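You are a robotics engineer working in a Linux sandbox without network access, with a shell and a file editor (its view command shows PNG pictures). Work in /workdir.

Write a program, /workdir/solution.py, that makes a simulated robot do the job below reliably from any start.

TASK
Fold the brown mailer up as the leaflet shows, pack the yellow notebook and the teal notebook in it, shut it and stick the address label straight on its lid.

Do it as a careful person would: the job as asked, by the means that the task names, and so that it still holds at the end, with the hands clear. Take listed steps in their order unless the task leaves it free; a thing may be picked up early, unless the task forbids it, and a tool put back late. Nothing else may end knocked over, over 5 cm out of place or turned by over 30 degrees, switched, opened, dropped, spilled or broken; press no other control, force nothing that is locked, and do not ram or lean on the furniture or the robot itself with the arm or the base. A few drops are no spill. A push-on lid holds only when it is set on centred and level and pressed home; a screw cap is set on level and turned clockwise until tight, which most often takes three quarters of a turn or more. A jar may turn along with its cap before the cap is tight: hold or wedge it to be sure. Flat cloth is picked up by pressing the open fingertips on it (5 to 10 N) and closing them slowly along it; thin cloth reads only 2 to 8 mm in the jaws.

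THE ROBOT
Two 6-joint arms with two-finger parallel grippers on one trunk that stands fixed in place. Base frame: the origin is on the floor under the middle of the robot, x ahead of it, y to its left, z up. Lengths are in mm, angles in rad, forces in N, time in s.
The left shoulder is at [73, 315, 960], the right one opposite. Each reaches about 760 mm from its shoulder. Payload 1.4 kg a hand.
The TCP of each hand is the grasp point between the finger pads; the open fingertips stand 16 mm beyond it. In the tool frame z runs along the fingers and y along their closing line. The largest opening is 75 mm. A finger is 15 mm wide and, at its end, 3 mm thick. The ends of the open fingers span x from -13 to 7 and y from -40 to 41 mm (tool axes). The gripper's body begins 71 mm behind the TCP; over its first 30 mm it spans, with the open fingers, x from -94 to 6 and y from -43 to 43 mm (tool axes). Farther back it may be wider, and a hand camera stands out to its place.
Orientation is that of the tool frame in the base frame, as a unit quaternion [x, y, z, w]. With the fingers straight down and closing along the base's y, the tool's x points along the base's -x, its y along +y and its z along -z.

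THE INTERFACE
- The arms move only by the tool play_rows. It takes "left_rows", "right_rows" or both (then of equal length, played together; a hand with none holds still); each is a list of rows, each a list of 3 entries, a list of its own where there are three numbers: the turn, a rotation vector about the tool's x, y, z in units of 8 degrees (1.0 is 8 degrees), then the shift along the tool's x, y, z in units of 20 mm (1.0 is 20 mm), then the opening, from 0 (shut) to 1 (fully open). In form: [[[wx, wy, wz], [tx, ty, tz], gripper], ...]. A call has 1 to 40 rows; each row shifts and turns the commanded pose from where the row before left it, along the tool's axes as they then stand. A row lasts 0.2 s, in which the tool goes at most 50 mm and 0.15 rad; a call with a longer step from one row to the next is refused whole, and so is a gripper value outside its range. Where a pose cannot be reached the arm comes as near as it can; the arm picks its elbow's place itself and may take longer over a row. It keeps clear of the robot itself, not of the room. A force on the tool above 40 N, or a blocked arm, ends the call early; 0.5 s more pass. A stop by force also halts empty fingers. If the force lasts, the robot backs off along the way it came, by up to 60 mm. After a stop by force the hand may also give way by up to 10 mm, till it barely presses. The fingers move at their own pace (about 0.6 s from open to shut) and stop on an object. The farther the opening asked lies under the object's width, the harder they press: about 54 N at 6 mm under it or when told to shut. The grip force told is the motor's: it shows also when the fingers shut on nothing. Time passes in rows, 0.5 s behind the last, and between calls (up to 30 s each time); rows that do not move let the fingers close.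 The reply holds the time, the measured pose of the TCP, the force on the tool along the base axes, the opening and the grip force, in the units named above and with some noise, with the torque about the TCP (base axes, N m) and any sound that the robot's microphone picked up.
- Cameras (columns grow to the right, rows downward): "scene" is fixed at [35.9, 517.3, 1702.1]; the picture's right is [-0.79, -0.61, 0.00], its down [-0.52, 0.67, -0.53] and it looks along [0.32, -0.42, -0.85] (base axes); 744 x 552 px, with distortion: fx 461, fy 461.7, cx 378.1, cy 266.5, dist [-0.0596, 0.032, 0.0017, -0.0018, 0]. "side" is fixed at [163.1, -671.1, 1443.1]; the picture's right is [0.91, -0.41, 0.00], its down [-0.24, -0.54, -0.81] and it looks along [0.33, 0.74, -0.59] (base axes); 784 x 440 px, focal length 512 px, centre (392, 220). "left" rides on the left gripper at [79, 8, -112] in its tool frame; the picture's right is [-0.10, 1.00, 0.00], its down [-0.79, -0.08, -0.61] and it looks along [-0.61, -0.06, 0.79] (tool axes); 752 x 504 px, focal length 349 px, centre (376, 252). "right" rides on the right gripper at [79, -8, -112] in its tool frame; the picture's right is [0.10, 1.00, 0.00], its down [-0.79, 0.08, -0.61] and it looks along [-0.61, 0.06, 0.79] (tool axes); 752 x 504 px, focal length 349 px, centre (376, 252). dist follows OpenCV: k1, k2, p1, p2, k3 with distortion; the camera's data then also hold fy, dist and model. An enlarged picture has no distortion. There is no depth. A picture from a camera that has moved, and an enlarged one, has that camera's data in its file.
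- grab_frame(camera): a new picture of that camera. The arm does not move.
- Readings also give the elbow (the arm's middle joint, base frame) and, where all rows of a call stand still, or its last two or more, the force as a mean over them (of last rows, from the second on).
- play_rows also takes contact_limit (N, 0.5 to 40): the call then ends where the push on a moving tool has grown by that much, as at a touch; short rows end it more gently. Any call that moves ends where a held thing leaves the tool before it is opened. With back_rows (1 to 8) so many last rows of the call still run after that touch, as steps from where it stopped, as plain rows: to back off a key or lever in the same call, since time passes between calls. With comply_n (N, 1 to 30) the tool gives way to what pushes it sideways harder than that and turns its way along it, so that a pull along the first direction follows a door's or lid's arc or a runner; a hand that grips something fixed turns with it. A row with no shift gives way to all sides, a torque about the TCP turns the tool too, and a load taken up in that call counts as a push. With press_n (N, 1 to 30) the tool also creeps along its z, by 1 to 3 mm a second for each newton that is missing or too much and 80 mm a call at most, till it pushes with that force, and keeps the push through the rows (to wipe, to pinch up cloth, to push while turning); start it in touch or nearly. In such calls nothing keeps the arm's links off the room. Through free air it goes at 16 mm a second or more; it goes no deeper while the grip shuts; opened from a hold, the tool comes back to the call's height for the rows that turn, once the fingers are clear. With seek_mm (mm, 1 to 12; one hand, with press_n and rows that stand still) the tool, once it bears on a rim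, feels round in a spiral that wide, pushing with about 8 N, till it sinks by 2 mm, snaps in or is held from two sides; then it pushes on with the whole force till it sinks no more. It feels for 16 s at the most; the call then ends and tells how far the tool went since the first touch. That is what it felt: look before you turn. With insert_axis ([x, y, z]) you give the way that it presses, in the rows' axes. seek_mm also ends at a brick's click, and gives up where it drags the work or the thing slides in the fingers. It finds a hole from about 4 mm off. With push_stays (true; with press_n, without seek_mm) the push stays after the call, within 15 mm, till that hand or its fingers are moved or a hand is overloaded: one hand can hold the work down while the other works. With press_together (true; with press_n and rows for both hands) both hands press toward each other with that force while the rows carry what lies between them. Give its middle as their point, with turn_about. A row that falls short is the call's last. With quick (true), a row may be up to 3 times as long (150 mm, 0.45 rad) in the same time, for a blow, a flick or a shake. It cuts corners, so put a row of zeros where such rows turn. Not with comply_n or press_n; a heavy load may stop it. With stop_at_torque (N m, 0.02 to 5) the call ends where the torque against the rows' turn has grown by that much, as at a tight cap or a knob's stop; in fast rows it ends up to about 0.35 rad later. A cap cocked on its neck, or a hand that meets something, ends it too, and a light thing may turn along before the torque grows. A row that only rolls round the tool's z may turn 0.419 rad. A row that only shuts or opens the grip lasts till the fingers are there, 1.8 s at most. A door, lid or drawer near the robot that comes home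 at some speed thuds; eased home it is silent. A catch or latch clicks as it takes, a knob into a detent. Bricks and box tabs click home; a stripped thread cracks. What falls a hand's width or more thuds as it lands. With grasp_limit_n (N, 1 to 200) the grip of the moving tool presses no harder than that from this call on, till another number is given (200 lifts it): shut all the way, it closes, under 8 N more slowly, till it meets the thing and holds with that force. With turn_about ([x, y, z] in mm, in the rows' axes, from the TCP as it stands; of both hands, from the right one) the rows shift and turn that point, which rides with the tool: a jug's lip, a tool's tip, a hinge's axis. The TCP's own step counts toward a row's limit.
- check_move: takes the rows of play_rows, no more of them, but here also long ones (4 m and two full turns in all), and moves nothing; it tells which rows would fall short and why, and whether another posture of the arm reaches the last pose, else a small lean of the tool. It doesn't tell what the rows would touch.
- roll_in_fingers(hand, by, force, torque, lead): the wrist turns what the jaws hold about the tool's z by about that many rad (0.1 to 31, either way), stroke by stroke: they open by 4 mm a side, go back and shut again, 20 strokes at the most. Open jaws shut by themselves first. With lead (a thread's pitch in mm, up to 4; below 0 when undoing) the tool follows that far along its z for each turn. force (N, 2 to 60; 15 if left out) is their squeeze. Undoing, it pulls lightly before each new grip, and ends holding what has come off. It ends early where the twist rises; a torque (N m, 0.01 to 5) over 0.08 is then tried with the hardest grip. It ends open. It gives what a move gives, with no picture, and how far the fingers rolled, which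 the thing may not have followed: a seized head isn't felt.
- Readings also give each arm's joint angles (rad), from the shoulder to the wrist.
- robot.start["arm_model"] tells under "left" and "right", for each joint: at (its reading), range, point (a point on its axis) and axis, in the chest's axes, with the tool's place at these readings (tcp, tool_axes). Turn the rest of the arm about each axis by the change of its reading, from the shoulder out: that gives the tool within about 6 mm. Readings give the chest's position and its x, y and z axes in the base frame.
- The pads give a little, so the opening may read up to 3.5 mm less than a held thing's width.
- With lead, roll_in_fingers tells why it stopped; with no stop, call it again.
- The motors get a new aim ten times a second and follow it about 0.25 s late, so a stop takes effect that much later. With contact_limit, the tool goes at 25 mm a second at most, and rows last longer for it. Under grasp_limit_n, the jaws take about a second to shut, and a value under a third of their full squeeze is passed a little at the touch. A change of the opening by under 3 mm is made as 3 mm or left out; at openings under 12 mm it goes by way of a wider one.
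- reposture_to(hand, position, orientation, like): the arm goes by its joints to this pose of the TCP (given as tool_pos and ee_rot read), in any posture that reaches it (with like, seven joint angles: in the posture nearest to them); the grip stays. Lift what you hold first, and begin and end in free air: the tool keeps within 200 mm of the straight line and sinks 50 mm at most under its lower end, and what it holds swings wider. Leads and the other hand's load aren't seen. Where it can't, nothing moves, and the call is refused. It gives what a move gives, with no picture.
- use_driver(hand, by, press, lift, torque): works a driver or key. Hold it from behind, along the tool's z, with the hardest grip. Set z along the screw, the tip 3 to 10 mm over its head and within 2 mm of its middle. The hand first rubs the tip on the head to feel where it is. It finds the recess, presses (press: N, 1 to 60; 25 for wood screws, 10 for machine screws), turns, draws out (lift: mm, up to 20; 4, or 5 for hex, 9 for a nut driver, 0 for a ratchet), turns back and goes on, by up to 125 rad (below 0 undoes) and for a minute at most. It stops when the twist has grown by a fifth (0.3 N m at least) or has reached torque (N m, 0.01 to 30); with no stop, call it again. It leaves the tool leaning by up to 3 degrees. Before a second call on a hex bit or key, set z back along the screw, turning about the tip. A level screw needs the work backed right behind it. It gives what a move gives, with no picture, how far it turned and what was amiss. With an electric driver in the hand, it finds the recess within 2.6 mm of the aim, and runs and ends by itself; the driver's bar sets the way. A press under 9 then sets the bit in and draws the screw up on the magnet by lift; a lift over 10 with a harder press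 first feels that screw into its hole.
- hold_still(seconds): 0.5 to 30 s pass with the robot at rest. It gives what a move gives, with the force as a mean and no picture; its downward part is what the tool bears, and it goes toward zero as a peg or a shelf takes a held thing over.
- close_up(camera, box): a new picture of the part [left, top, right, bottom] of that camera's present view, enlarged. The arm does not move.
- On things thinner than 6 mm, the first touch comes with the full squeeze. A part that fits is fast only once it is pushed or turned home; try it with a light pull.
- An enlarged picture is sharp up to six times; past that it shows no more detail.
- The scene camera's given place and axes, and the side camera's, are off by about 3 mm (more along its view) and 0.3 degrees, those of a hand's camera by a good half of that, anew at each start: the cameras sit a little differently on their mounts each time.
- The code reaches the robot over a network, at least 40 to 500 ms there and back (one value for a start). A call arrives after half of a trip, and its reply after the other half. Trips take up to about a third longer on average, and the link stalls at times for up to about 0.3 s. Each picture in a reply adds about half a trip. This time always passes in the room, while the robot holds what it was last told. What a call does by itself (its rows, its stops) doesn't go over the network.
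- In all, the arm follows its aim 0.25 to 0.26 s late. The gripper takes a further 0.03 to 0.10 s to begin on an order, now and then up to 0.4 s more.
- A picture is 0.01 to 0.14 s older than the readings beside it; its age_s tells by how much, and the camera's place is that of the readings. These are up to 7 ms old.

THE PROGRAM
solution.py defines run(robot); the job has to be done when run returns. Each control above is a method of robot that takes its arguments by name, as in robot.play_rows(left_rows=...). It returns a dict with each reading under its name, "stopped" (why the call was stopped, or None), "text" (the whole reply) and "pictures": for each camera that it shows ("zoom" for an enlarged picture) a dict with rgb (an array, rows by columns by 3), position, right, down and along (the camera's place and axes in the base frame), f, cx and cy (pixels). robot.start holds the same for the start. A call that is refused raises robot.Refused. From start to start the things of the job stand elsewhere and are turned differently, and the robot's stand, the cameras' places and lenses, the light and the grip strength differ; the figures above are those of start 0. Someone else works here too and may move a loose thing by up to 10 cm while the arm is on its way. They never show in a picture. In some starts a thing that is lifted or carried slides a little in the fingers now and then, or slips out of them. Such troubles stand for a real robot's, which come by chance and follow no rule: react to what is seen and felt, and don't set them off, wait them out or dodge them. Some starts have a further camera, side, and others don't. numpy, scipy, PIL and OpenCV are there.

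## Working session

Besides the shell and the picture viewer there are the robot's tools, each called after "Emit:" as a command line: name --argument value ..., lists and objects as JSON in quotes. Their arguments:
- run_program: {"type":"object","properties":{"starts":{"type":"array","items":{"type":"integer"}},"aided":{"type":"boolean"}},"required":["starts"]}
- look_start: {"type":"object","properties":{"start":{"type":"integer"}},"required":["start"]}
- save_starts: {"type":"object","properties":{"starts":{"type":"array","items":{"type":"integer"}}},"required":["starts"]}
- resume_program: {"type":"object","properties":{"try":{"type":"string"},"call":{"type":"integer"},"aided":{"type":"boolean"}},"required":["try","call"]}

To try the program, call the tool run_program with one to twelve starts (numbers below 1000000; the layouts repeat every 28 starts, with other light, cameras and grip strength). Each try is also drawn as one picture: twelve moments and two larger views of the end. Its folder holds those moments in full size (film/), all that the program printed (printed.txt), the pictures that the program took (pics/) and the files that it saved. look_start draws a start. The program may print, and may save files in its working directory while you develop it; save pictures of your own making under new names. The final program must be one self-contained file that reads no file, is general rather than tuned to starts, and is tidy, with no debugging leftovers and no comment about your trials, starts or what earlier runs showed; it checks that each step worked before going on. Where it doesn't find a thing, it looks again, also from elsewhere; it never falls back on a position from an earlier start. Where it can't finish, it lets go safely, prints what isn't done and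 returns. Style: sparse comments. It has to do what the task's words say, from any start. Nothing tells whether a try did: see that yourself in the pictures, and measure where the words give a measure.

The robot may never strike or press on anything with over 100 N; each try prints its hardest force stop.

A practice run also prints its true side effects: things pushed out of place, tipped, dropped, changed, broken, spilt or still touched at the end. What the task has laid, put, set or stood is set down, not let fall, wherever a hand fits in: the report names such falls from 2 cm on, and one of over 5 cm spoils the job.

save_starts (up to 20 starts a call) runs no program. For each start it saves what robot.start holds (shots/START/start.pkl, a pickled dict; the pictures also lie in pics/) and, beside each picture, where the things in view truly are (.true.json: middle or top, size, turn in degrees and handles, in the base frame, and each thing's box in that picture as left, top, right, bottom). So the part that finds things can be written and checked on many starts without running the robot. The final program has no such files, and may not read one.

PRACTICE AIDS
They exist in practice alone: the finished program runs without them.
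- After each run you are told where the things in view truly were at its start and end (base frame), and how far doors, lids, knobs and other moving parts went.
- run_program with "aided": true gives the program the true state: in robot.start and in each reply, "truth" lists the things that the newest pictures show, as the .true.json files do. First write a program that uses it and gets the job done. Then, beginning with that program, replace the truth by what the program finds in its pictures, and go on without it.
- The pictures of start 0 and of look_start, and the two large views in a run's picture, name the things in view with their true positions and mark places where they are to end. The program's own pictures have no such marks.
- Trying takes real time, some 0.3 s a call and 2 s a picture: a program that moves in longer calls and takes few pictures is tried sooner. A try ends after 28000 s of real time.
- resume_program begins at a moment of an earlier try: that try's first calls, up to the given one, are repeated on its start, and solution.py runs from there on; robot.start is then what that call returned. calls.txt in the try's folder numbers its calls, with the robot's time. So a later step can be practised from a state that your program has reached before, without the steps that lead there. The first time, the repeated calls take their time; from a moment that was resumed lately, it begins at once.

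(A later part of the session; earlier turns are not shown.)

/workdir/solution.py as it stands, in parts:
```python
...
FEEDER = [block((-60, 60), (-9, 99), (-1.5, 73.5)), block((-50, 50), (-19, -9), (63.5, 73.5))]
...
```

View /tmp/a.png

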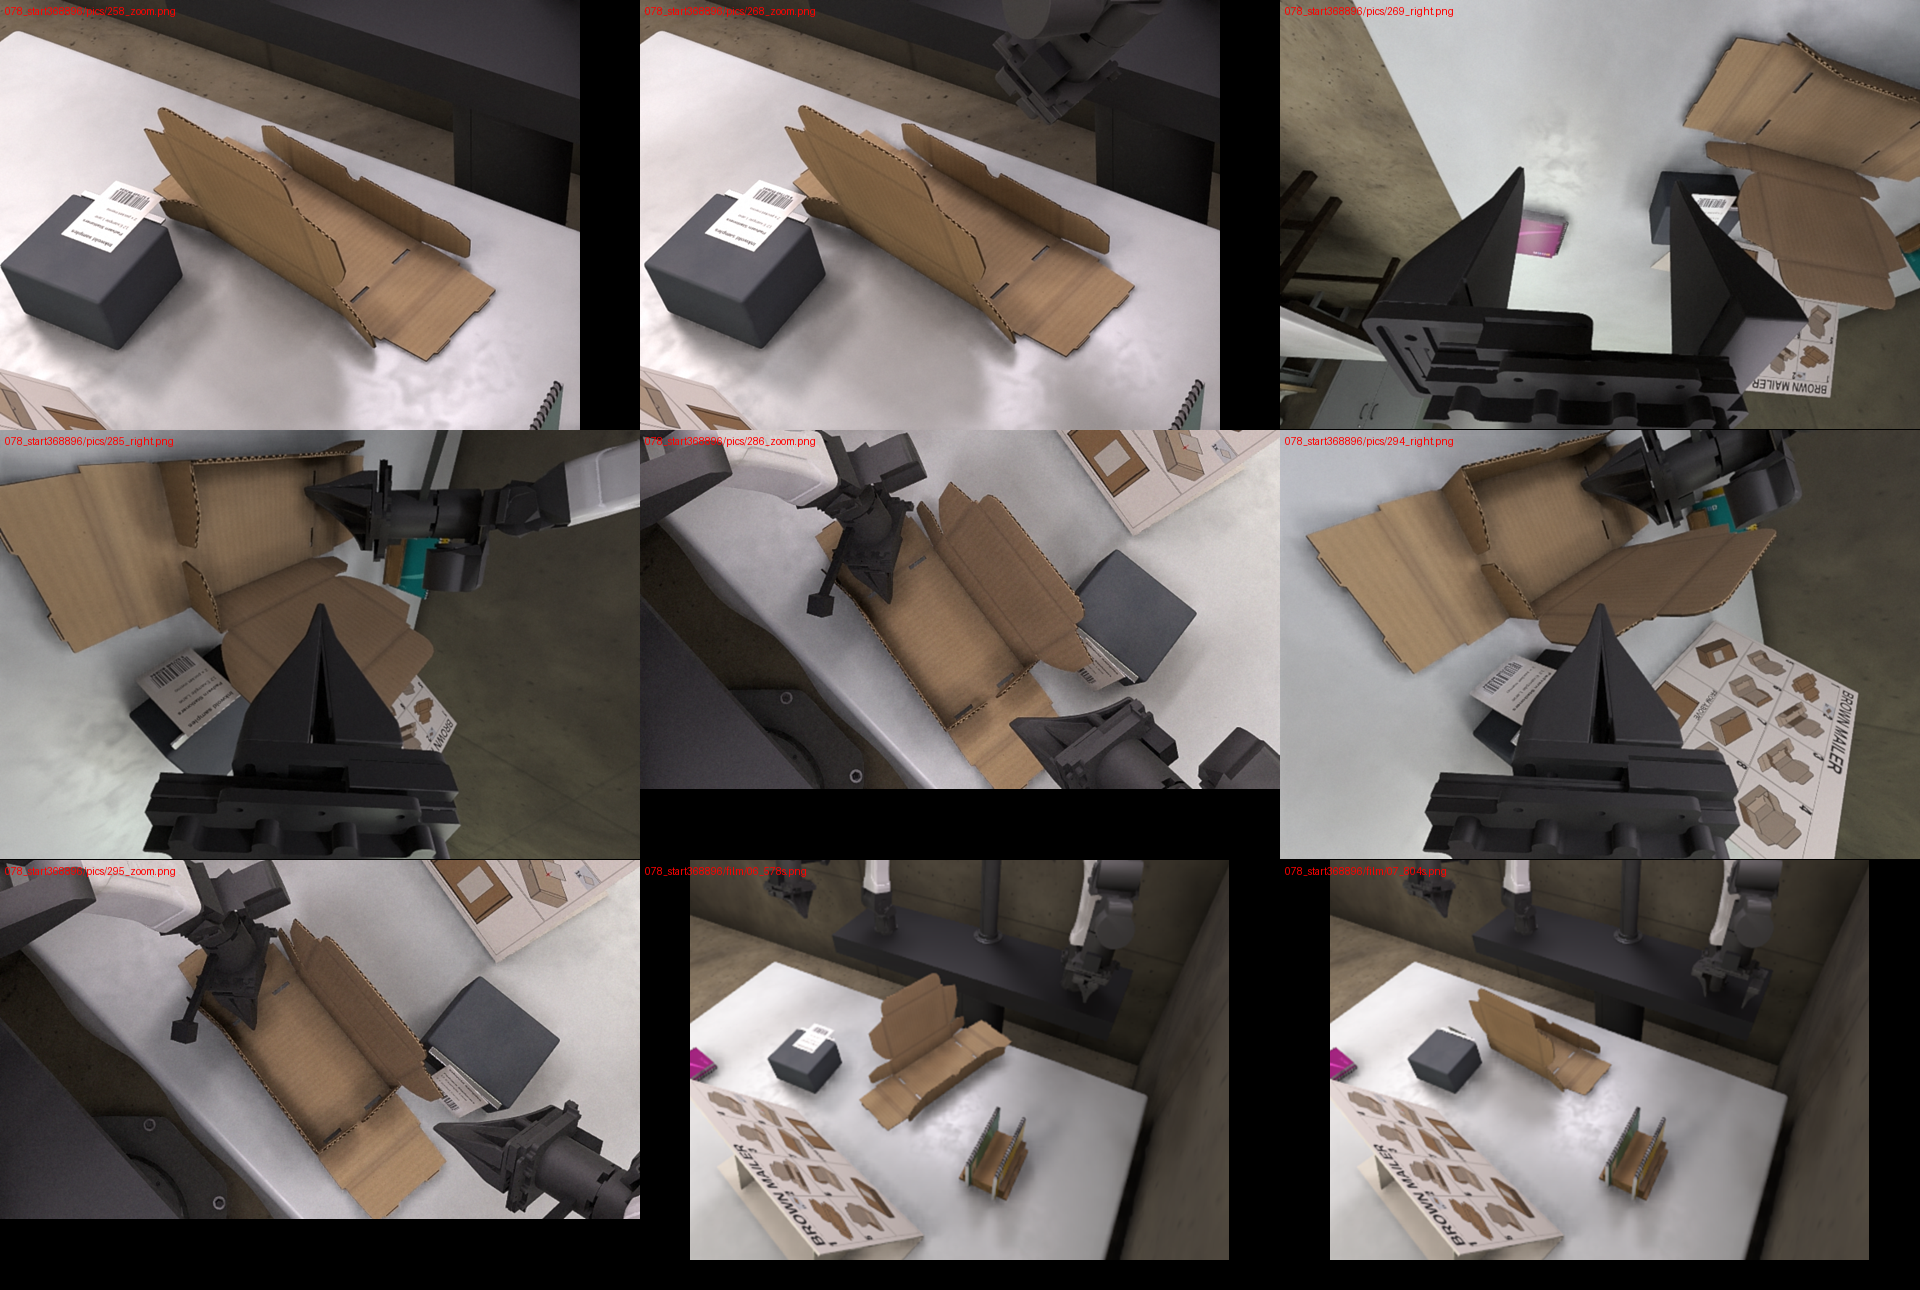

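View /tmp/b.png

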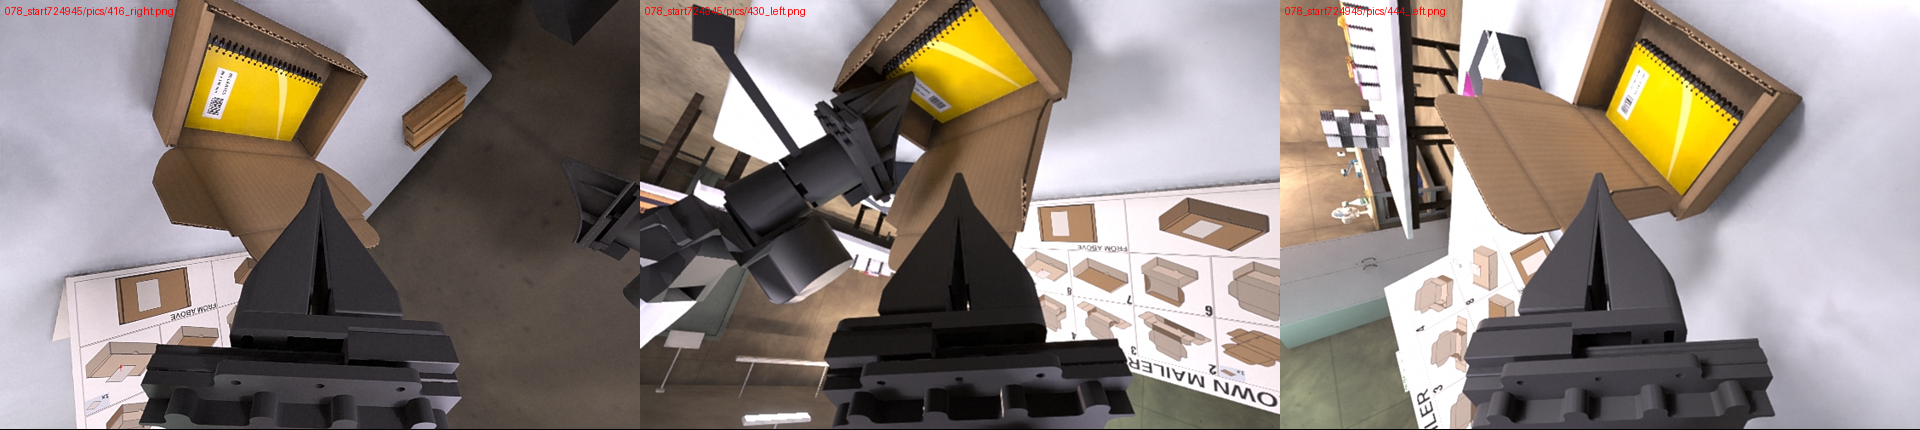

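```bash
cd /workdir; cmp solution.py old/ctx19/tidy1.py && echo same
cat job.py
```

```text
same


SAG = pose(rot(-0.1 * X)) @ pose(None, 31 * Y)  # from the grip to the middle of the hanging label


class Job(Folder):
    """Packs, shuts and labels the folded mailer, and leads through all steps."""
    # The front fingertip's y and height, the hand's lean and its opening, as a notebook is let down along that finger.
    RUNGS = ((8, 54.5, 40, 14), (3.5, 53, 36, 30), (-15.5, 35.5, 24, 50), (-22, 23, 22, 58), (-26, 7, 20, 62), (-39, 7, 11, 62), (-39, 75, 11, 62))

    def __init__(self, robot):
        super().__init__(robot)
        self.packed, self.source, self.laid, self.labelled = [], None, False, False

    def face(self, *stations, shun=()):
        self.settle((0, -90, stations), shun=shun)

    def pack(self, colour):
        """Stands a notebook in the mailer and lowers it along the front finger."""
        rig, floor = self.rig, 1.5 + 8 * len(self.packed)
        side = 1 if self.holder[1, 3] > 0 else -1
        hand, arm = HANDS[side < 0], rig[HANDS[side < 0]]
        grip = lambda slant: at(tool(0, slant, 180), [0, 0, 23])
        book = lambda: self.holder @ pose(rot(Z * np.pi * (self.holder[0, 0] < 0)), SLOTS[colour]) @ np.diag([1., side, 1, 1])
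        taking = lambda slant, rise: station(up(rise) @ book(), grip(slant), 0.45)

        def leaning(slant, y, rise):
            return station(self.frame(side), pose(rot(X * np.radians(40)), [0, y, floor + 3 + rise]) @ up(47) @ grip(slant))

        def rung(slant, y, z, lean, width):
            T = at(rot(X * np.radians(lean)) @ tool(0, slant, 180), [0, y, floor + z], TIP - width / 2 * Y)
            return station(self.frame(side), T, width / 75)

        self.face(([hand], leaning(20, 45, 60)), ([hand], rung(20, *self.RUNGS[4])), shun=[rig.bodies(hand, taking(25, 0))[0][:16]])
        self.find_holder()
        self.stock(colour)
        card = self.card('floor')
        make = lambda slant: ([(s, card) for s in (taking(slant, 105), taking(slant, 0), leaning(slant, 45, 60))]
                              + [(rung(slant, *r), []) for r in self.RUNGS[2:6]])
        _, (slant,) = rig.either(make, [20], [25], [hand])
        self.stock()
        rig.travel(hand, *taking(slant, 50)[:2])
        rig.go(hand, taking(slant, 0), rest=2)
        rig.jaws(hand, 0, grasp_limit_n=40)
        self.note('gripped ' + self.told(colour), hand)  #DEV
        self.stock(colour)
        self.source = taking(slant, 0)[0]
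        arm.load = [(BOOK, inv(self.source) @ self.holder @ pose(None, SLOTS[colour]))]
        self.check_grip(hand)
        rig.go(hand, taking(slant, 30)[0], taking(slant, 105)[0], step=15)
        self.check_grip(hand)
        rig.travel(hand, leaning(slant, 45, 60)[0], 0)
        self.note('above ' + self.told(colour), hand)  #DEV
        self.check_grip(hand)
        rig.go(hand, leaning(slant, 50, 6), leaning(slant, 56, 0), rest=2)
        arm.load = []
        for r in self.RUNGS:
            rig.go(hand, rung(slant, *r), step=8, grasp_limit_n=200)
            self.note(f'rung {r[0]} ' + self.told(colour), hand)  #DEV
        self.waiting.remove(colour)
        marks = patch(colour, 1, np.linspace(-40, 40, 7), np.linspace(-5, 30, 5), floor + 8.5)
        seen = likeness([self.eyes.regard(hand, self.B, marks)], marks, self.B)
        print('packed', colour, seen)  #DEV
        if seen < 0.4:
            raise Stuck(f'the {colour} notebook does not show in the mailer')
        self.packed.append(colour)

    def check_grip(self, hand):
        if not 3.5 < self.rig[hand].width < 12:
            raise Stuck('the notebook is not in the fingers')

    def clasp(self, side, name, point, heading, opening, back=0, **angles):
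        """The station with a panel between the jaws; heading is the fingers' direction in the flat blank."""
        P = panel_poses(np.eye(4), {**self.seen_from(side), **angles})[name]
        way = rot(Z * np.radians(heading))
        return station(self.frame(side), P @ at(aim(way @ X, way @ Y), np.array([*point, 0]) - back * way @ X), opening)

    def pin(self, side, stations):
        """The hand from the other side presses on the notebooks."""
        hand = HANDS[side > 0]
        self.face(*[([hand], s) for s in stations()], ([other(hand)], self.press(side, 'lid')))
        self.rig.park(hand)
        card = self.card('floor', back=self.angles['back'])
        self.hold_down(other(hand), side, 'lid', [(self.rig.bodies(hand, s), card) for s in stations()])

    def twist(self, hand, name, way, most):
        """Takes a flap of the lid between the jaws and turns it in."""
        rig, start = self.rig, self.angles[name]
        rig.travel(hand, way(start, 0.6, 45)[0], 0.6)
        self.expect(**{name: (0, 0.54 * most, 80)})
        rig.go(hand, way(start, 0.6), rest=2)
        rig.jaws(hand, 0, grasp_limit_n=45)
        self.note('gripped', hand)  #DEV
        rig.go(hand, *[way(angle, 0) for angle in np.linspace(start, most, 9)], rest=12)
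        self.note('twisted', hand)  #DEV
        rig.go(hand, *[way(angle, 0) for angle in np.linspace(most, 0.57 * most, 4)])
        rig.jaws(hand, 0.35, grasp_limit_n=200)
        rig.go(hand, way(0.57 * most, 0.35, 45))

    def curl(self, side, name, crease, outward, heading, leans, length, force, **outcomes):
        """Wipes a half-folded flap on toward the lid until the other finger is behind that. Returns the stations for going on."""
        rig, hand, turn = self.rig, HANDS[side > 0], rot(Z * np.radians(heading))
        P = panel_poses(np.eye(4), self.angles)['lid']

        def way(ahead, high, push=0, behind=2.0, lean=leans[-1]):
            R = rot(X * np.radians(max(0, lean - self.angles['lid']))) @ P[:3, :3] @ aim(turn @ X, turn @ Y)
            T = at(R, apply(P, np.r_[crease, ahead] + (high + 3) * outward), TIP - (ahead + behind) / 2 * Y * np.sign(R[1, 1]))
            return station(self.frame(side), T, (ahead + behind) / 75, -push * force * np.round(P[:3, :3] @ outward))

        def arc(angle, push, behind):
            _, high, ahead = length * radial(angle)[0] - 12 * radial(max(angle, leans[0] + 7))[0]
            return way(ahead, high + 2, push, behind, np.interp(angle, [60, 105], leans))

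        start = min(self.angles[name], 95)
        T, opening, _ = arc(start, 0, 14)
        self.approach(hand, pose(None, 22 * self.frame(side)[:3, :3] @ P[:3, :3] @ outward) @ T, opening)
        self.expect(**outcomes)
        for part in (np.linspace(start, 105, 7), (118, 130, 142)):
            pushes = [min(1, (angle - start) / 15, 1.05 * radial(angle)[0][2] + (angle < 90)) for angle in part]
            rig.go(hand, *[arc(angle, push, np.interp(angle, [90, 105, 120], [14, 7, 2])) for angle, push in zip(part, pushes)], step=5, turn=0.08)
            self.note('arc', hand)  #DEV
            if rig[hand].width > 75 * rig[hand].grip + 9:
                raise Stuck('the flap has slipped off the fingertip')
        return way

    def fold_wing(self, side):
        """Bends a wing in, then squeezes it against the lid so that it springs back less."""
        rig, hand, name = self.rig, HANDS[side > 0], 'wing' + 'LR'[side > 0]
        way = lambda angle, *rest: self.clasp(side, 'wingR', (110, 192), 226, *rest, wingR=angle)
        self.pin(side, lambda: [way(112, 0), way(0, 0.6, 45)])
        if self.angles[name] < 45:
            self.twist(hand, name, way, 112)
            self.look([hand])
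        if self.angles[name] >= 40:
            way = self.curl(side, name, (87.3, 182), X, 214, (0, 0), 39, 4.5, **{name: (30, 90, 125)}, lid=self.angles['lid'] + np.array([-10, 0, 12]))
            rig.go(hand, way(19, -35, 0.45), way(19, -39, 0.2), step=4, rest=1)
            self.note('wiped', hand)  #DEV
            rig.go(hand, way(19, -39, 0.1), grasp_limit_n=35)
            rig.wait(9)
            self.note('nipped', hand)  #DEV
            rig.go(hand, way(48, -35, 0, 4), step=4, grasp_limit_n=200)
            rig.go(hand, way(48, 25, 0, 8))
        self.lift(other(hand), 70)

    def fold_tuck(self):
        way = lambda angle, *rest: self.clasp(1, 'tuck', (25, 255), 232, *rest, tuck=angle, lid=np.interp(angle, [0, 50, 88], [self.angles['lid'], 7, -7]))
        self.pin(1, lambda: [way(88, 0), way(60, 0)])
        self.twist('right', 'tuck', way, 88)
        self.expect(lid=self.angles['lid'] + np.array([-12, -2, 8]))
        self.lift('left', 70)

    def shut_way(self, lid, width, lean, force, depth=25):
        """Two fingertips astride the lid's front crease; the hand leans about the one that is on the lid, at a depth behind the crease."""
        tip = apply(panel_poses(np.eye(4), {**self.angles, 'lid': lid})['lid'], [8, 232 - depth, -1.5])
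        T = standing(tool(180, np.interp(lid, [10, 45, 70], [38, 24, 10]), 0), -width / 2 * Y, width / 75)
        return station(self.B, pose(rot(X * np.radians(lean)), tip) @ T, width / 75, -force * Z)

    def shut(self):
        """Pinches the tuck flap in and bears straight down, which doesn't push the mailer away, until the flap is behind the front wall."""
        rig, hand, way, arm = self.rig, 'right', self.shut_way, self.rig['right']
        stations = [self.clasp(1, 'tuck', (10, 255), 232, 0.5, tuck=angle) for angle in (10, 60)]
        stations += [way(6, 24, 4, 8), way(24, 24, 0, 5), way(76, 24, 52, 2), way(91, 35, -10, 11)]
        self.face(*[([hand], s) for s in stations], *self.label_room())
        rig.park('left')
        self.curl(1, 'tuck', (10, 232), Y, 232, (60, 12), 43, 6, lid=(-10, 5, 60), tuck=(30, 70, 100))
        for force in (5, 6, 7, 8, 9.5):
            rig.go(hand, way(6, 24, 4, force), step=3, turn=0.05, rest=1)
            depth = 121.5 - np.hypot(*apply(inv(self.B @ BACK @ up(48)) @ arm.bent(), TIP + [6.5, -arm.width / 2, 0])[1:])
            self.note(f"wiped {rig.reply[hand + '_grasp_force']} {depth:.1f}", hand)  #DEV
            if depth > 22:
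                break
        depth = np.clip(depth, 18, 32)
        for lid, force in ((24, 5.5), (37, 4.2), (50, 3.3), (63, 2.9), (76, 2.7)):
            rig.go(hand, way(lid, 0.8 * depth + 3, lid - 23, force, depth), step=5, turn=0.05, rest=1)
            self.note(f"lid {lid} {rig.reply[hand + '_grasp_force']}", hand)  #DEV
        self.expect(lid=(0, 90, 95))
        for lid, more, lean, force in ((77, 2, 38, 2.7), (78, 4, 25, 3), (80, 7, 10, 3.5), (86, 10, -5, 4), (91, 10, -10, 5)):
            rig.go(hand, way(lid, depth + more, lean, force, depth), step=5, turn=0.07, rest=1)
            self.note(f'free {lid}', hand)  #DEV
        if (arm.bent() - arm.goal)[2, 3] < 18:
            rig.go(hand, way(91, depth + 10, -10, 11, depth))
            rig.wait(8)
            self.note('pressed', hand)  #DEV
        T = arm.true()
        rig.go(hand, (T, None, 0 * Z), up(15) @ T, up(70) @ T, step=6)

    def on_lid(self):
        return self.B @ pose(None, [0, 1.75, 49.5])

    def laying(self, grip, lay, height, back=0.0):
        """The tool pose that holds the label's near end over its place while the far end lies on the lid."""
        slide = 73.5 - np.sqrt(73.5 ** 2 - min(height, 73.5 * np.sin(np.radians(lay + 5))) ** 2)
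        return self.on_lid() @ pose(rot(-X * np.radians(lay)), [0, slide - back - 27.5, height]) @ grip

    def taking(self, grip, pitch, bend, shift=0 * Z):
        """The tool pose that holds the label's overhang, bent up from a line across it."""
        line = self.feeder @ pose(rot(-X * np.radians(pitch)), np.add([0, bend, 73.5], shift))
        return line @ pose(None, (-31 - bend) * Y) @ grip

    def label_grip(self, *places):
        """The hand, its grip, and the slopes at which it can take the label and bring it to some places over the lid."""
        rig, hand, taking, found = self.rig, HANDS[int(self.feeder[1, 3] < 0)], self.taking, []
        grip = lambda slant, camera: at(rot(Z * np.radians(slant)) @ aim(Y, camera * X), 0 * Z)
        mate = rig.bodies(other(hand), (rig.home(other(hand)), 1, 0 * Z))
        for camera in (-rig[hand].s, rig[hand].s):
            def make(pitch, slant, lay):
                G = grip(slant, camera)
                poses = [(taking(G, pitch, -31), 0.48), (taking(G, pitch, -31) @ up(-30), 0.48), (taking(G, pitch, -18, [0, -25, 45]), 0)]
                poses += [(self.laying(G, lay, *place), 0) for place in places]
                return [((T, opening, 0 * Z), mate, []) for T, opening in poses]

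            found.append((*rig.fit(hand, make, [36, -15 * camera, 35], [24, 30, 20]), camera))
            if found[-1][0] > 5:
                break
        mark, (pitch, slant, lay), camera = max(found, key=lambda option: option[0])
        if mark == -np.inf:
            raise Stuck('there is no room to take the label')
        return hand, grip(slant, camera), pitch, lay

    def label_room(self):
        """What the hands must reach for labelling. The mailer is easier to turn while it is open."""
        with contextlib.suppress(Stuck):
            hand, G, _, lay = self.label_grip()
            return [([hand], (self.laying(G, lay, height), 0, 0 * Z)) for height in (6, 75)]
        return []

    def take_label(self, hand, G, pitch):
        """Takes the label by its overhang and peels it off."""
        rig, taking = self.rig, self.taking
        rig.park(other(hand))
        rig.travel(hand, taking(G, pitch, -31) @ up(-30), 0.48, rest=3)
        view = self.eyes.shoot(hand)
        for edge in (4, 1.5):
            seen, self.feeder = polish([view], label_marks(edge) + overhang_marks(edge), self.feeder, (edge / 2, edge / 4), 0.5)
        self.found('label near', self.feeder, [seen])  #DEV
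        if seen < 0.2:
            self.feeder[2, 3] = TABLE + 1.5
            raise Stuck('the label is not where it was')
        rig.go(hand, taking(G, pitch, -31), step=8, rest=2)
        rig.go(hand, (taking(G, pitch, -18), 0.1), step=2, grasp_limit_n=25)
        rig.jaws(hand, 0)
        self.note('gripped ' + self.told_label(), hand)  #DEV
        self.source = taking(G, pitch, -18)
        rig.go(hand, *[taking(G, pitch, -18, shift) for shift in ([0, -8, 18], [0, -16, 42], [0, -21, 68])], step=5, rest=1)
        self.note('peeled ' + self.told_label(), hand)  #DEV
        rig[hand].load = [(LABEL, inv(G) @ pose(None, 31 * Y))]

    def measure_grip(self, hand, G):
        """The grip on the label as the other hand's camera sees it, against the lid."""
        arm = self.rig[hand]
        load, arm.load, T = arm.load, [], arm.true() @ inv(G) @ SAG
        self.rig.things['label'] = [(LABEL, T)]
        try:
            view = self.eyes.regard(other(hand), T, label_marks(3, 1.5), (), T[2, :3], 0.98)
        finally:
            arm.load = load
            del self.rig.things['label']
        for edge in (8, 4, 1.5):
            seen, T = polish([view], label_marks(edge, 1.5, 'white'), T, (edge / 2, edge / 4))
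        self.found('label held', T, [seen])  #DEV
        if seen < 0.35:
            raise Stuck('the label is not in the fingers')
        return SAG @ inv(T) @ arm.goal

    def label(self):
        rig = self.rig
        self.find_feeder()
        side = 1 if self.feeder[1, 3] < 0 else -1
        helper = HANDS[side < 0]
        pressing = lambda force: lambda x: station(self.on_lid() @ np.diag([side, 1., 1, 1]), standing(tool(*x[2:]), [*x[:2], 0]), 0, -force * Z)
        try:
            hand, G, pitch, lay = self.label_grip((6, 0), (75, 0), (10, 30))
        except Stuck:
            self.face(([helper], pressing(6)([-5, 18, 0, 25, 300])), *self.label_room())
            raise
        self.take_label(hand, G, pitch)
        rig.travel(hand, self.laying(G, lay, 73.5 * np.sin(np.radians(lay + 5)) + 22), 0, rest=3, pace=0.6)
        self.note('above ' + self.told_label(), hand)  #DEV
        G = self.measure_grip(hand, G)
        way = lambda height, back=0, opening=0: (self.laying(G, lay, height, back), opening, 0 * Z)
        mates = [(rig.bodies(hand, s), []) for s in (way(5), way(70), way(12, 0, 0.25), way(12, 35, 0.25))]
        self.hold(helper, pressing(7), [-62, 15, 0, 30, 300], [12, 27, 60, 20, 70], mates)
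        self.expect(lid=(20, 90, 95))
        rig[hand].load = []
        for height in (55, 35, 20, 5):
            rig.go(hand, way(height), step=5, rest=1)
            self.note(f'down {height} ' + self.told_label(), hand)  #DEV
        self.lift(helper, 12)
        self.hold(helper, pressing(6), [-5, 20, 0, 28, 300], [10, 10, 60, 18, 70], mates[:1] + mates[2:])
        rig.go(hand, way(9, 0, 0.2), rest=3, grasp_limit_n=200)
        rig.go(hand, way(9, 35, 0.2), step=3, rest=1)
        self.note('let go ' + self.told_label(), hand, helper)  #DEV
        self.laid = True
        self.lift(helper, 30)

    def smooth_label(self):
        """Dabs the label down row by row, since wiping would drag the mailer along, and checks where it is."""
        rig = self.rig
        way = lambda lean, y, rise=0, force=0: station(self.on_lid(), standing(tool(90, lean, 270), [0, y, rise], 0.45), 0.45, -force * Z)
        self.face(*[(HANDS, way(15, y, 0, 6)) for y in (36, -36)])
        hand, (lean,) = rig.either(lambda lean: [(way(lean, y, 0, 6), []) for y in (36, -36)], [15], [25])
        self.approach(hand, *way(lean, 36, 20)[:2])
        dab = ((6, 0), (0, 0), (0, 7), (0, 7), (0, 0), (6, 0))
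        rig.go(hand, *[way(lean, y, *moment) for y in np.linspace(36, -36, 8) for moment in dab], step=8)
        self.note('dabbed ' + self.told_label(), hand)  #DEV
        self.lift(hand)
        T = self.on_lid()
        view = self.eyes.regard(hand, T, label_marks(3, 1.5))
        for edge in (10, 5, 1.5):
            seen, T = polish([view], label_marks(edge, 1.5, 'white'), T, (edge / 2, edge / 4))
        off = inv(self.on_lid()) @ T
        self.found('label stuck', T, [seen, *off[:2, 3], np.degrees(yaw_of(off))])  #DEV
        self.labelled = seen > 0.5
        if self.labelled and (np.hypot(*off[:2, 3]) > 12 or abs(yaw_of(off)) > 0.14):
            print('Not done well: the label is off the middle of the lid, or askew.')

    def let_go(self):
        """After a mishap: puts back what a hand holds, opens the fingers and lifts both hands."""
        rig = self.rig
        for hand, arm in rig.arms.items():
            with contextlib.suppress(Stuck):
                if arm.load and (arm.width > 3.5 or arm.load[0][0] is LABEL):
                    if np.linalg.norm((arm.true() - self.source)[:3, 3]) > 20:
                        rig.travel(hand, up(105) @ self.source)
                    rig.go(hand, self.source, step=8)
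            arm.load, arm.tip = [], TIP
            with contextlib.suppress(Stuck):
                rig.go(hand, (arm.true(), min(1, max(arm.grip, arm.width / 75 + 0.3)), 0 * Z), rest=2, grasp_limit_n=200)
                if arm.true()[2, 3] < TABLE + 210:
                    self.lift(hand, 70)
        if self.holder is not None:
            self.stock()

    def step(self, what, done, move, *numbers):
        """Makes a move, looks at what came of it, and makes it again until it has worked."""
        for attempt in range(5):
            if done():
                return
            self.wary = not attempt
            self.begin(what, attempt)  #DEV
            try:
                move(*numbers)
            except Stuck as trouble:
                print(f'Trying again to {what}: {trouble}.')
                self.let_go()
            with contextlib.suppress(Stuck):
                self.rig.clear()
            if self.rig.floor == TABLE:
                self.look()
        if not done():
            raise Stuck(f'could not {what}')

    def steps(self):
        past = lambda name, angle: lambda: self.angles[name] > angle or self.closed()
        yield 'find the things', lambda: self.rig.floor == TABLE, self.survey
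        yield 'lift the front wall', past('front', 12), self.lift_front
        yield 'fold the back wall', past('back', 76), self.fold_back
        yield 'fold the front wall', past('front', 76), self.fold_front
        for side in (1, -1):
            yield 'lift a side flap', lambda: self.side_lifted(side), self.lift_side, side
            yield 'fold a side wall', lambda: 'LR'[side > 0] in self.locked, self.fold_side, side
        for colour in SLOTS:
            yield f'pack the {colour} notebook', lambda: colour not in self.waiting, self.pack, colour
        for side in (-1, 1):
            yield 'fold a wing of the lid', past('wing' + 'LR'[side > 0], 85), self.fold_wing, side
        yield 'bend the tuck flap', past('tuck', 35), self.fold_tuck
        yield 'shut the lid', self.closed, self.shut
        yield 'stick the label on', lambda: self.laid, self.label
        yield 'shut the lid', self.closed, self.shut
        yield 'smooth the label down', lambda: self.labelled, self.smooth_label
        yield 'shut the lid', self.closed, self.shut


def run(robot):
    job = Job(robot)
    steps = job.steps()
    for what, *rest in steps:
        try:
            job.step(what, *rest)
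        except (Stuck, robot.Refused) as trouble:
            job.let_go()
            undone = dict.fromkeys([what] + [later for later, *_ in steps])
            print(f"Stopped: {trouble}. Not done: {', '.join(undone)}.")
    with contextlib.suppress(Stuck):
        job.rig.clear()
```

```bash
cd /workdir; cat plan.py; cat dryall.sh dsum.sh; ls
```

```text
def optimise(score, lo, hi, tries, enough):
    """Random search for the best score within bounds."""
    lo, hi = np.array(lo, float), np.array(hi, float)
    best = (score((lo + hi) / 2), (lo + hi) / 2)
    for k in range(2 * tries):
        if best[0] >= enough:
            break
        if k < tries:
            x = lo + (hi - lo) * RANDOM.random(len(lo))
        else:
            x = np.clip(best[1] + (hi - lo) * RANDOM.normal(size=len(lo)) * 0.15 * (2.1 - k / tries), lo, hi)
        best = max(best, (score(x), x), key=lambda pair: pair[0])
    return best


class Mover(Rig):
    """A rig that knows what stands around it and finds free ways."""

    def __init__(self, robot):
        super().__init__(robot)
        self.things = {'stand': STAND}
        self.floor, self.rim, self.depth = TABLE + 105, 0.0, 640.0  # bounds that hold until the table has been seen
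        self.wall = max(445, corners(self.body('left'))[:, 1].max())

    def body(self, hand, q=None, opening=None):
        arm = self[hand]
        q = arm.q if q is None else q
        q = q + arm.sag(q)
        T = arm.true(q)
        load = [(s, T @ P) for s, P in arm.load]
        return hand_solids(arm, T, arm.grip if opening is None else opening, q + arm.errors[:6], True) + load

    def around(self, hand):
        return sum(self.things.values(), []), self.body(other(hand))

    def room(self, hand, q, opening, around, far=30.0):
        parts, (things, mate) = self.body(hand, q, opening), around
        moving = parts[:17] + parts[20:]
        points = corners(moving)
        far = min(far, self.depth - points[:, 0].max(), self.wall - corners(parts)[:, 1].max(), points[:, 2].min() - self.floor)
        return min(far, gap(moving, things + mate, max(far, 1)), gap(parts[:13] + mate, parts[17:20], max(far, 1)))

    def way_to(self, hand, T, opening, margin=14.0, narrows=0.0):
        """Joint angles along a free way from here to T, or None; it may be as tight as its ends for a stretch of narrows."""
        arm, around = self[hand], self.around(hand)
        ends = [arm.q, arm.joints_for(T)]
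        near = [min(margin, self.room(hand, q, opening, around) - 1) for q in ends]
        reach = np.array([450, 400, 300, 200, 180, 100])

        def free(a, b):
            n = int(np.abs(b - a) @ reach / 22) + 1
            for k in sorted(range(1, n + 1), key=lambda k: -(k & -k)):
                q = a + (b - a) * k / n
                need = min([margin] + [m + max(0, np.abs(q - e) @ reach - narrows) / 12 for m, e in zip(near, ends)])
                if self.room(hand, q, opening, around, margin) < need:
                    return False
            return True

        if free(*ends):
            return ends
        trees = [[[q]] for q in ends]
        for k in range(700):
            mine, theirs = trees[k % 2], trees[1 - k % 2]
            way = mine[RANDOM.integers(len(mine))]
            lift = pose(None, (RANDOM.normal(size=3) * 0.5 + Z) * RANDOM.uniform(20, 150))
            q = arm.ik(lift @ arm.fk(way[-1]))[0] + RANDOM.normal(size=6) * RANDOM.choice([0, 20, 60]) / reach
            q = np.clip(q + (ends[1 - k % 2] - q) * RANDOM.random(6) * (k % 3 == 2), arm.LO + 0.1, arm.HI - 0.1)
            if q[2] < 0.45 or abs(arm.fk(q)[1, 3]) > 500 or not free(way[-1], q):
                continue
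            mine.append(way + [q])
            for rest in sorted(theirs, key=lambda w: np.abs(w[-1] - q) @ reach)[:3]:
                if free(q, rest[-1]):
                    way = (mine[-1] + rest[::-1])[::-1 if k % 2 else 1]
                    for i in range(len(way) - 2, 0, -1):
                        if free(way[i - 1], way[i + 1]):
                            del way[i]
                    return way

    def travel(self, hand, T, opening=None, rest=1, pace=1.0):
        arm = self[hand]
        opening = arm.grip if opening is None else opening
        widest = max(opening, arm.grip)
        way = self.way_to(hand, T, widest) or self.way_to(hand, T, widest, 12, 250) or self.way_to(hand, T, opening, 5, 250)
        if way is None:
            raise Stuck(f'the {hand} hand finds no free way')
        plan = []
        for a, b in zip(way, way[1:]):
            poses = [arm.fk(a + (b - a) * s) for s in np.linspace(0, 1, 9)]
            steps = [inv(A) @ B for A, B in zip(poses, poses[1:])]
            n = int(8 / pace * max(max(np.linalg.norm(D[:3, 3]) / 34, np.linalg.norm(rotvec(D[:3, :3])) / 0.12) for D in steps)) + 1
            plan += [(a + (b - a) * min(k / n, 1), opening, np.zeros(3)) for k in range(1, n + 2)]
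        arm.goal = T
        self.drive({hand: plan}, 4 if arm.rests < 2 else max(rest - 1, 1))
        shown = arm.fk(arm.q + arm.DRAG * arm.way)  # after a stop, the command shows only in where the arm comes to rest in free air
        off = np.linalg.norm((shown - arm.cmd)[:3, 3])
        if arm.rests < 3 or off > 6: print('resync', hand, arm.rests, (shown - arm.cmd)[:3, 3])  #DEV
        if off > 16 and arm.rests > 2:
            arm.rests = 0
            raise Stuck(f'the {hand} hand has met something on its way')
        arm.rests = 1 if off > 10 else arm.rests + 1
        arm.cmd = blend(arm.cmd, shown, 1 / arm.rests)
        if arm.rests < 3:
            self.drive({hand: plan[-1:]}, rest)

    def bodies(self, hand, station=None):
        """The arm as it truly stands at a station (or now), and as it is commanded there."""
        arm = self[hand]
        if station is None:
            return self.body(hand), hand_solids(arm, arm.cmd, arm.grip, whole=True)
        T, opening, push = station
        q = arm.joints_for(T)
        return self.body(hand, q, opening), hand_solids(arm, arm.command(q, push, 0), opening, whole=True)

    def clearance(self, hand, station, mate, card, far=20.0):
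        """The least of the room around the hand and its reach to spare (both about in mm)."""
        far = min(far, 100 * self[hand].slack(station[0]))
        if far < 0:
            return far - 30
        if station[2][2] < -3:
            far = min(far, apply(station[0], TIP)[0] - self.rim - 6)
        real, told = self.bodies(hand, station)
        things = [part for name, parts in self.things.items() if name != 'mailer' for part in parts]
        for first, second in ((real[:17] + real[20:], things + mate[0]), (told[:19], mate[1][:19]),
                              (told[:17], STAND), (told[:13], told[17:20])):
            far = min(far, gap(first, second, max(far, 1)))
        far = min(far, 5 + 2 * gap(real[:17], card, max(far / 2 - 2.5, 1)))
        twist = np.linalg.norm(rotvec(real[8][1][:3, :3].T @ told[8][1][:3, :3]))
        return min(far, lowest(real[8:17]) - TABLE + 5, self.wall - corners(real)[:, 1].max(), 200 * (0.4 - twist))

    def fit(self, hand, make, best, spread):
        """make(*numbers) gives (station, the other arm, card to keep clear of) for moments of a move. Finds numbers near the best that leave room."""
        best, spread, top = np.array(best, float), np.array(spread, float), [-np.inf]

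        def score(x):
            cost, room = 3 * np.linalg.norm((x - best) / np.maximum(spread, 1e-9)), 20
            for moment in make(*x):
                room = min(room, self.clearance(hand, *moment, max(room, 1)))
                mark = min(room, 3 * room - 16) - cost
                if mark < top[0]:
                    break
            top[0] = max(top[0], mark)
            return mark

        for tries in (120, 400):
            top[0] = -np.inf
            mark, x = optimise(score, best - spread, best + spread, tries, 17.5)
            room = min(self.clearance(hand, *moment) for moment in make(*x))
            if not -5 < room <= 5:
                break
        print('fit', hand, x, round(room, 1))  #DEV
        return mark if room > 5 else -np.inf, x

    def choose(self, hand, make, best, spread):
        mark, x = self.fit(hand, make, best, spread)
        if mark == -np.inf:
            raise Stuck(f'there is no room for the {hand} hand')
        return x

    def either(self, make, best, spread, hands=HANDS):
        """Like choose, for a move of one hand alone; make gives (station, card). Parks the other hand and returns the better one too."""
        found = {}
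        for h in hands:
            mate = self.bodies(other(h), (self.home(other(h)), 1, 0 * Z))
            found[h] = self.fit(h, lambda *x: [(s, mate, card) for s, card in make(*x)], best, spread)
            if found[h][0] >= 17.5:
                break
        hand = max(found, key=lambda h: found[h][0])
        if found[hand][0] == -np.inf:
            raise Stuck('there is no room for a hand')
        self.park(other(hand))
        return hand, found[hand][1]

    def home(self, hand):
        return pose(aim([0.3, 0, -1], -X), [290, 370 * self[hand].s, 1010])

    def park(self, hand):
        if np.abs(self[hand].true() - self.home(hand)).max() > 15:
            self.travel(hand, self.home(hand))

    def clear(self):
        for hand in sorted(HANDS, key=lambda h: -self[h].true()[2, 3]):
            self.park(hand)
cd /workdir
(TB=1 Q=1 python off.py "$1" $3 > /tmp/d0.txt 2>&1 &
TB=1 Q=1 python off.py "$2" $3 > /tmp/d1.txt 2>&1 ; wait)
cat /tmp/d0.txt /tmp/d1.txt | grep -v '^== .* 0 #' | grep -v -- '-> None' | sed -E "s/'(left|right) table': -1\.[0-9],? ?//; s/'(left|right) slack': -?[0-9]\.[0-9],? ?//g" | grep -v '!! {}' | cut -c1-${1:-230}
arm.py
bench.py
blk.py
core.py
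dev.py
draw.py
dryall.sh
dsum.sh
ed.py
fold.py
job.py
lb.py
lg.py
mk.py
model.py
n.sh
nb.py
off.py
old
pics
plan.py
pz.py
q.py
roll.sh
runs
shots
show.py
sight.py
solid.py
solution.py
st.py
start0
tidy.py
tk.py
track.py
tt.py
ut.py
v
v.png
vis.py
```

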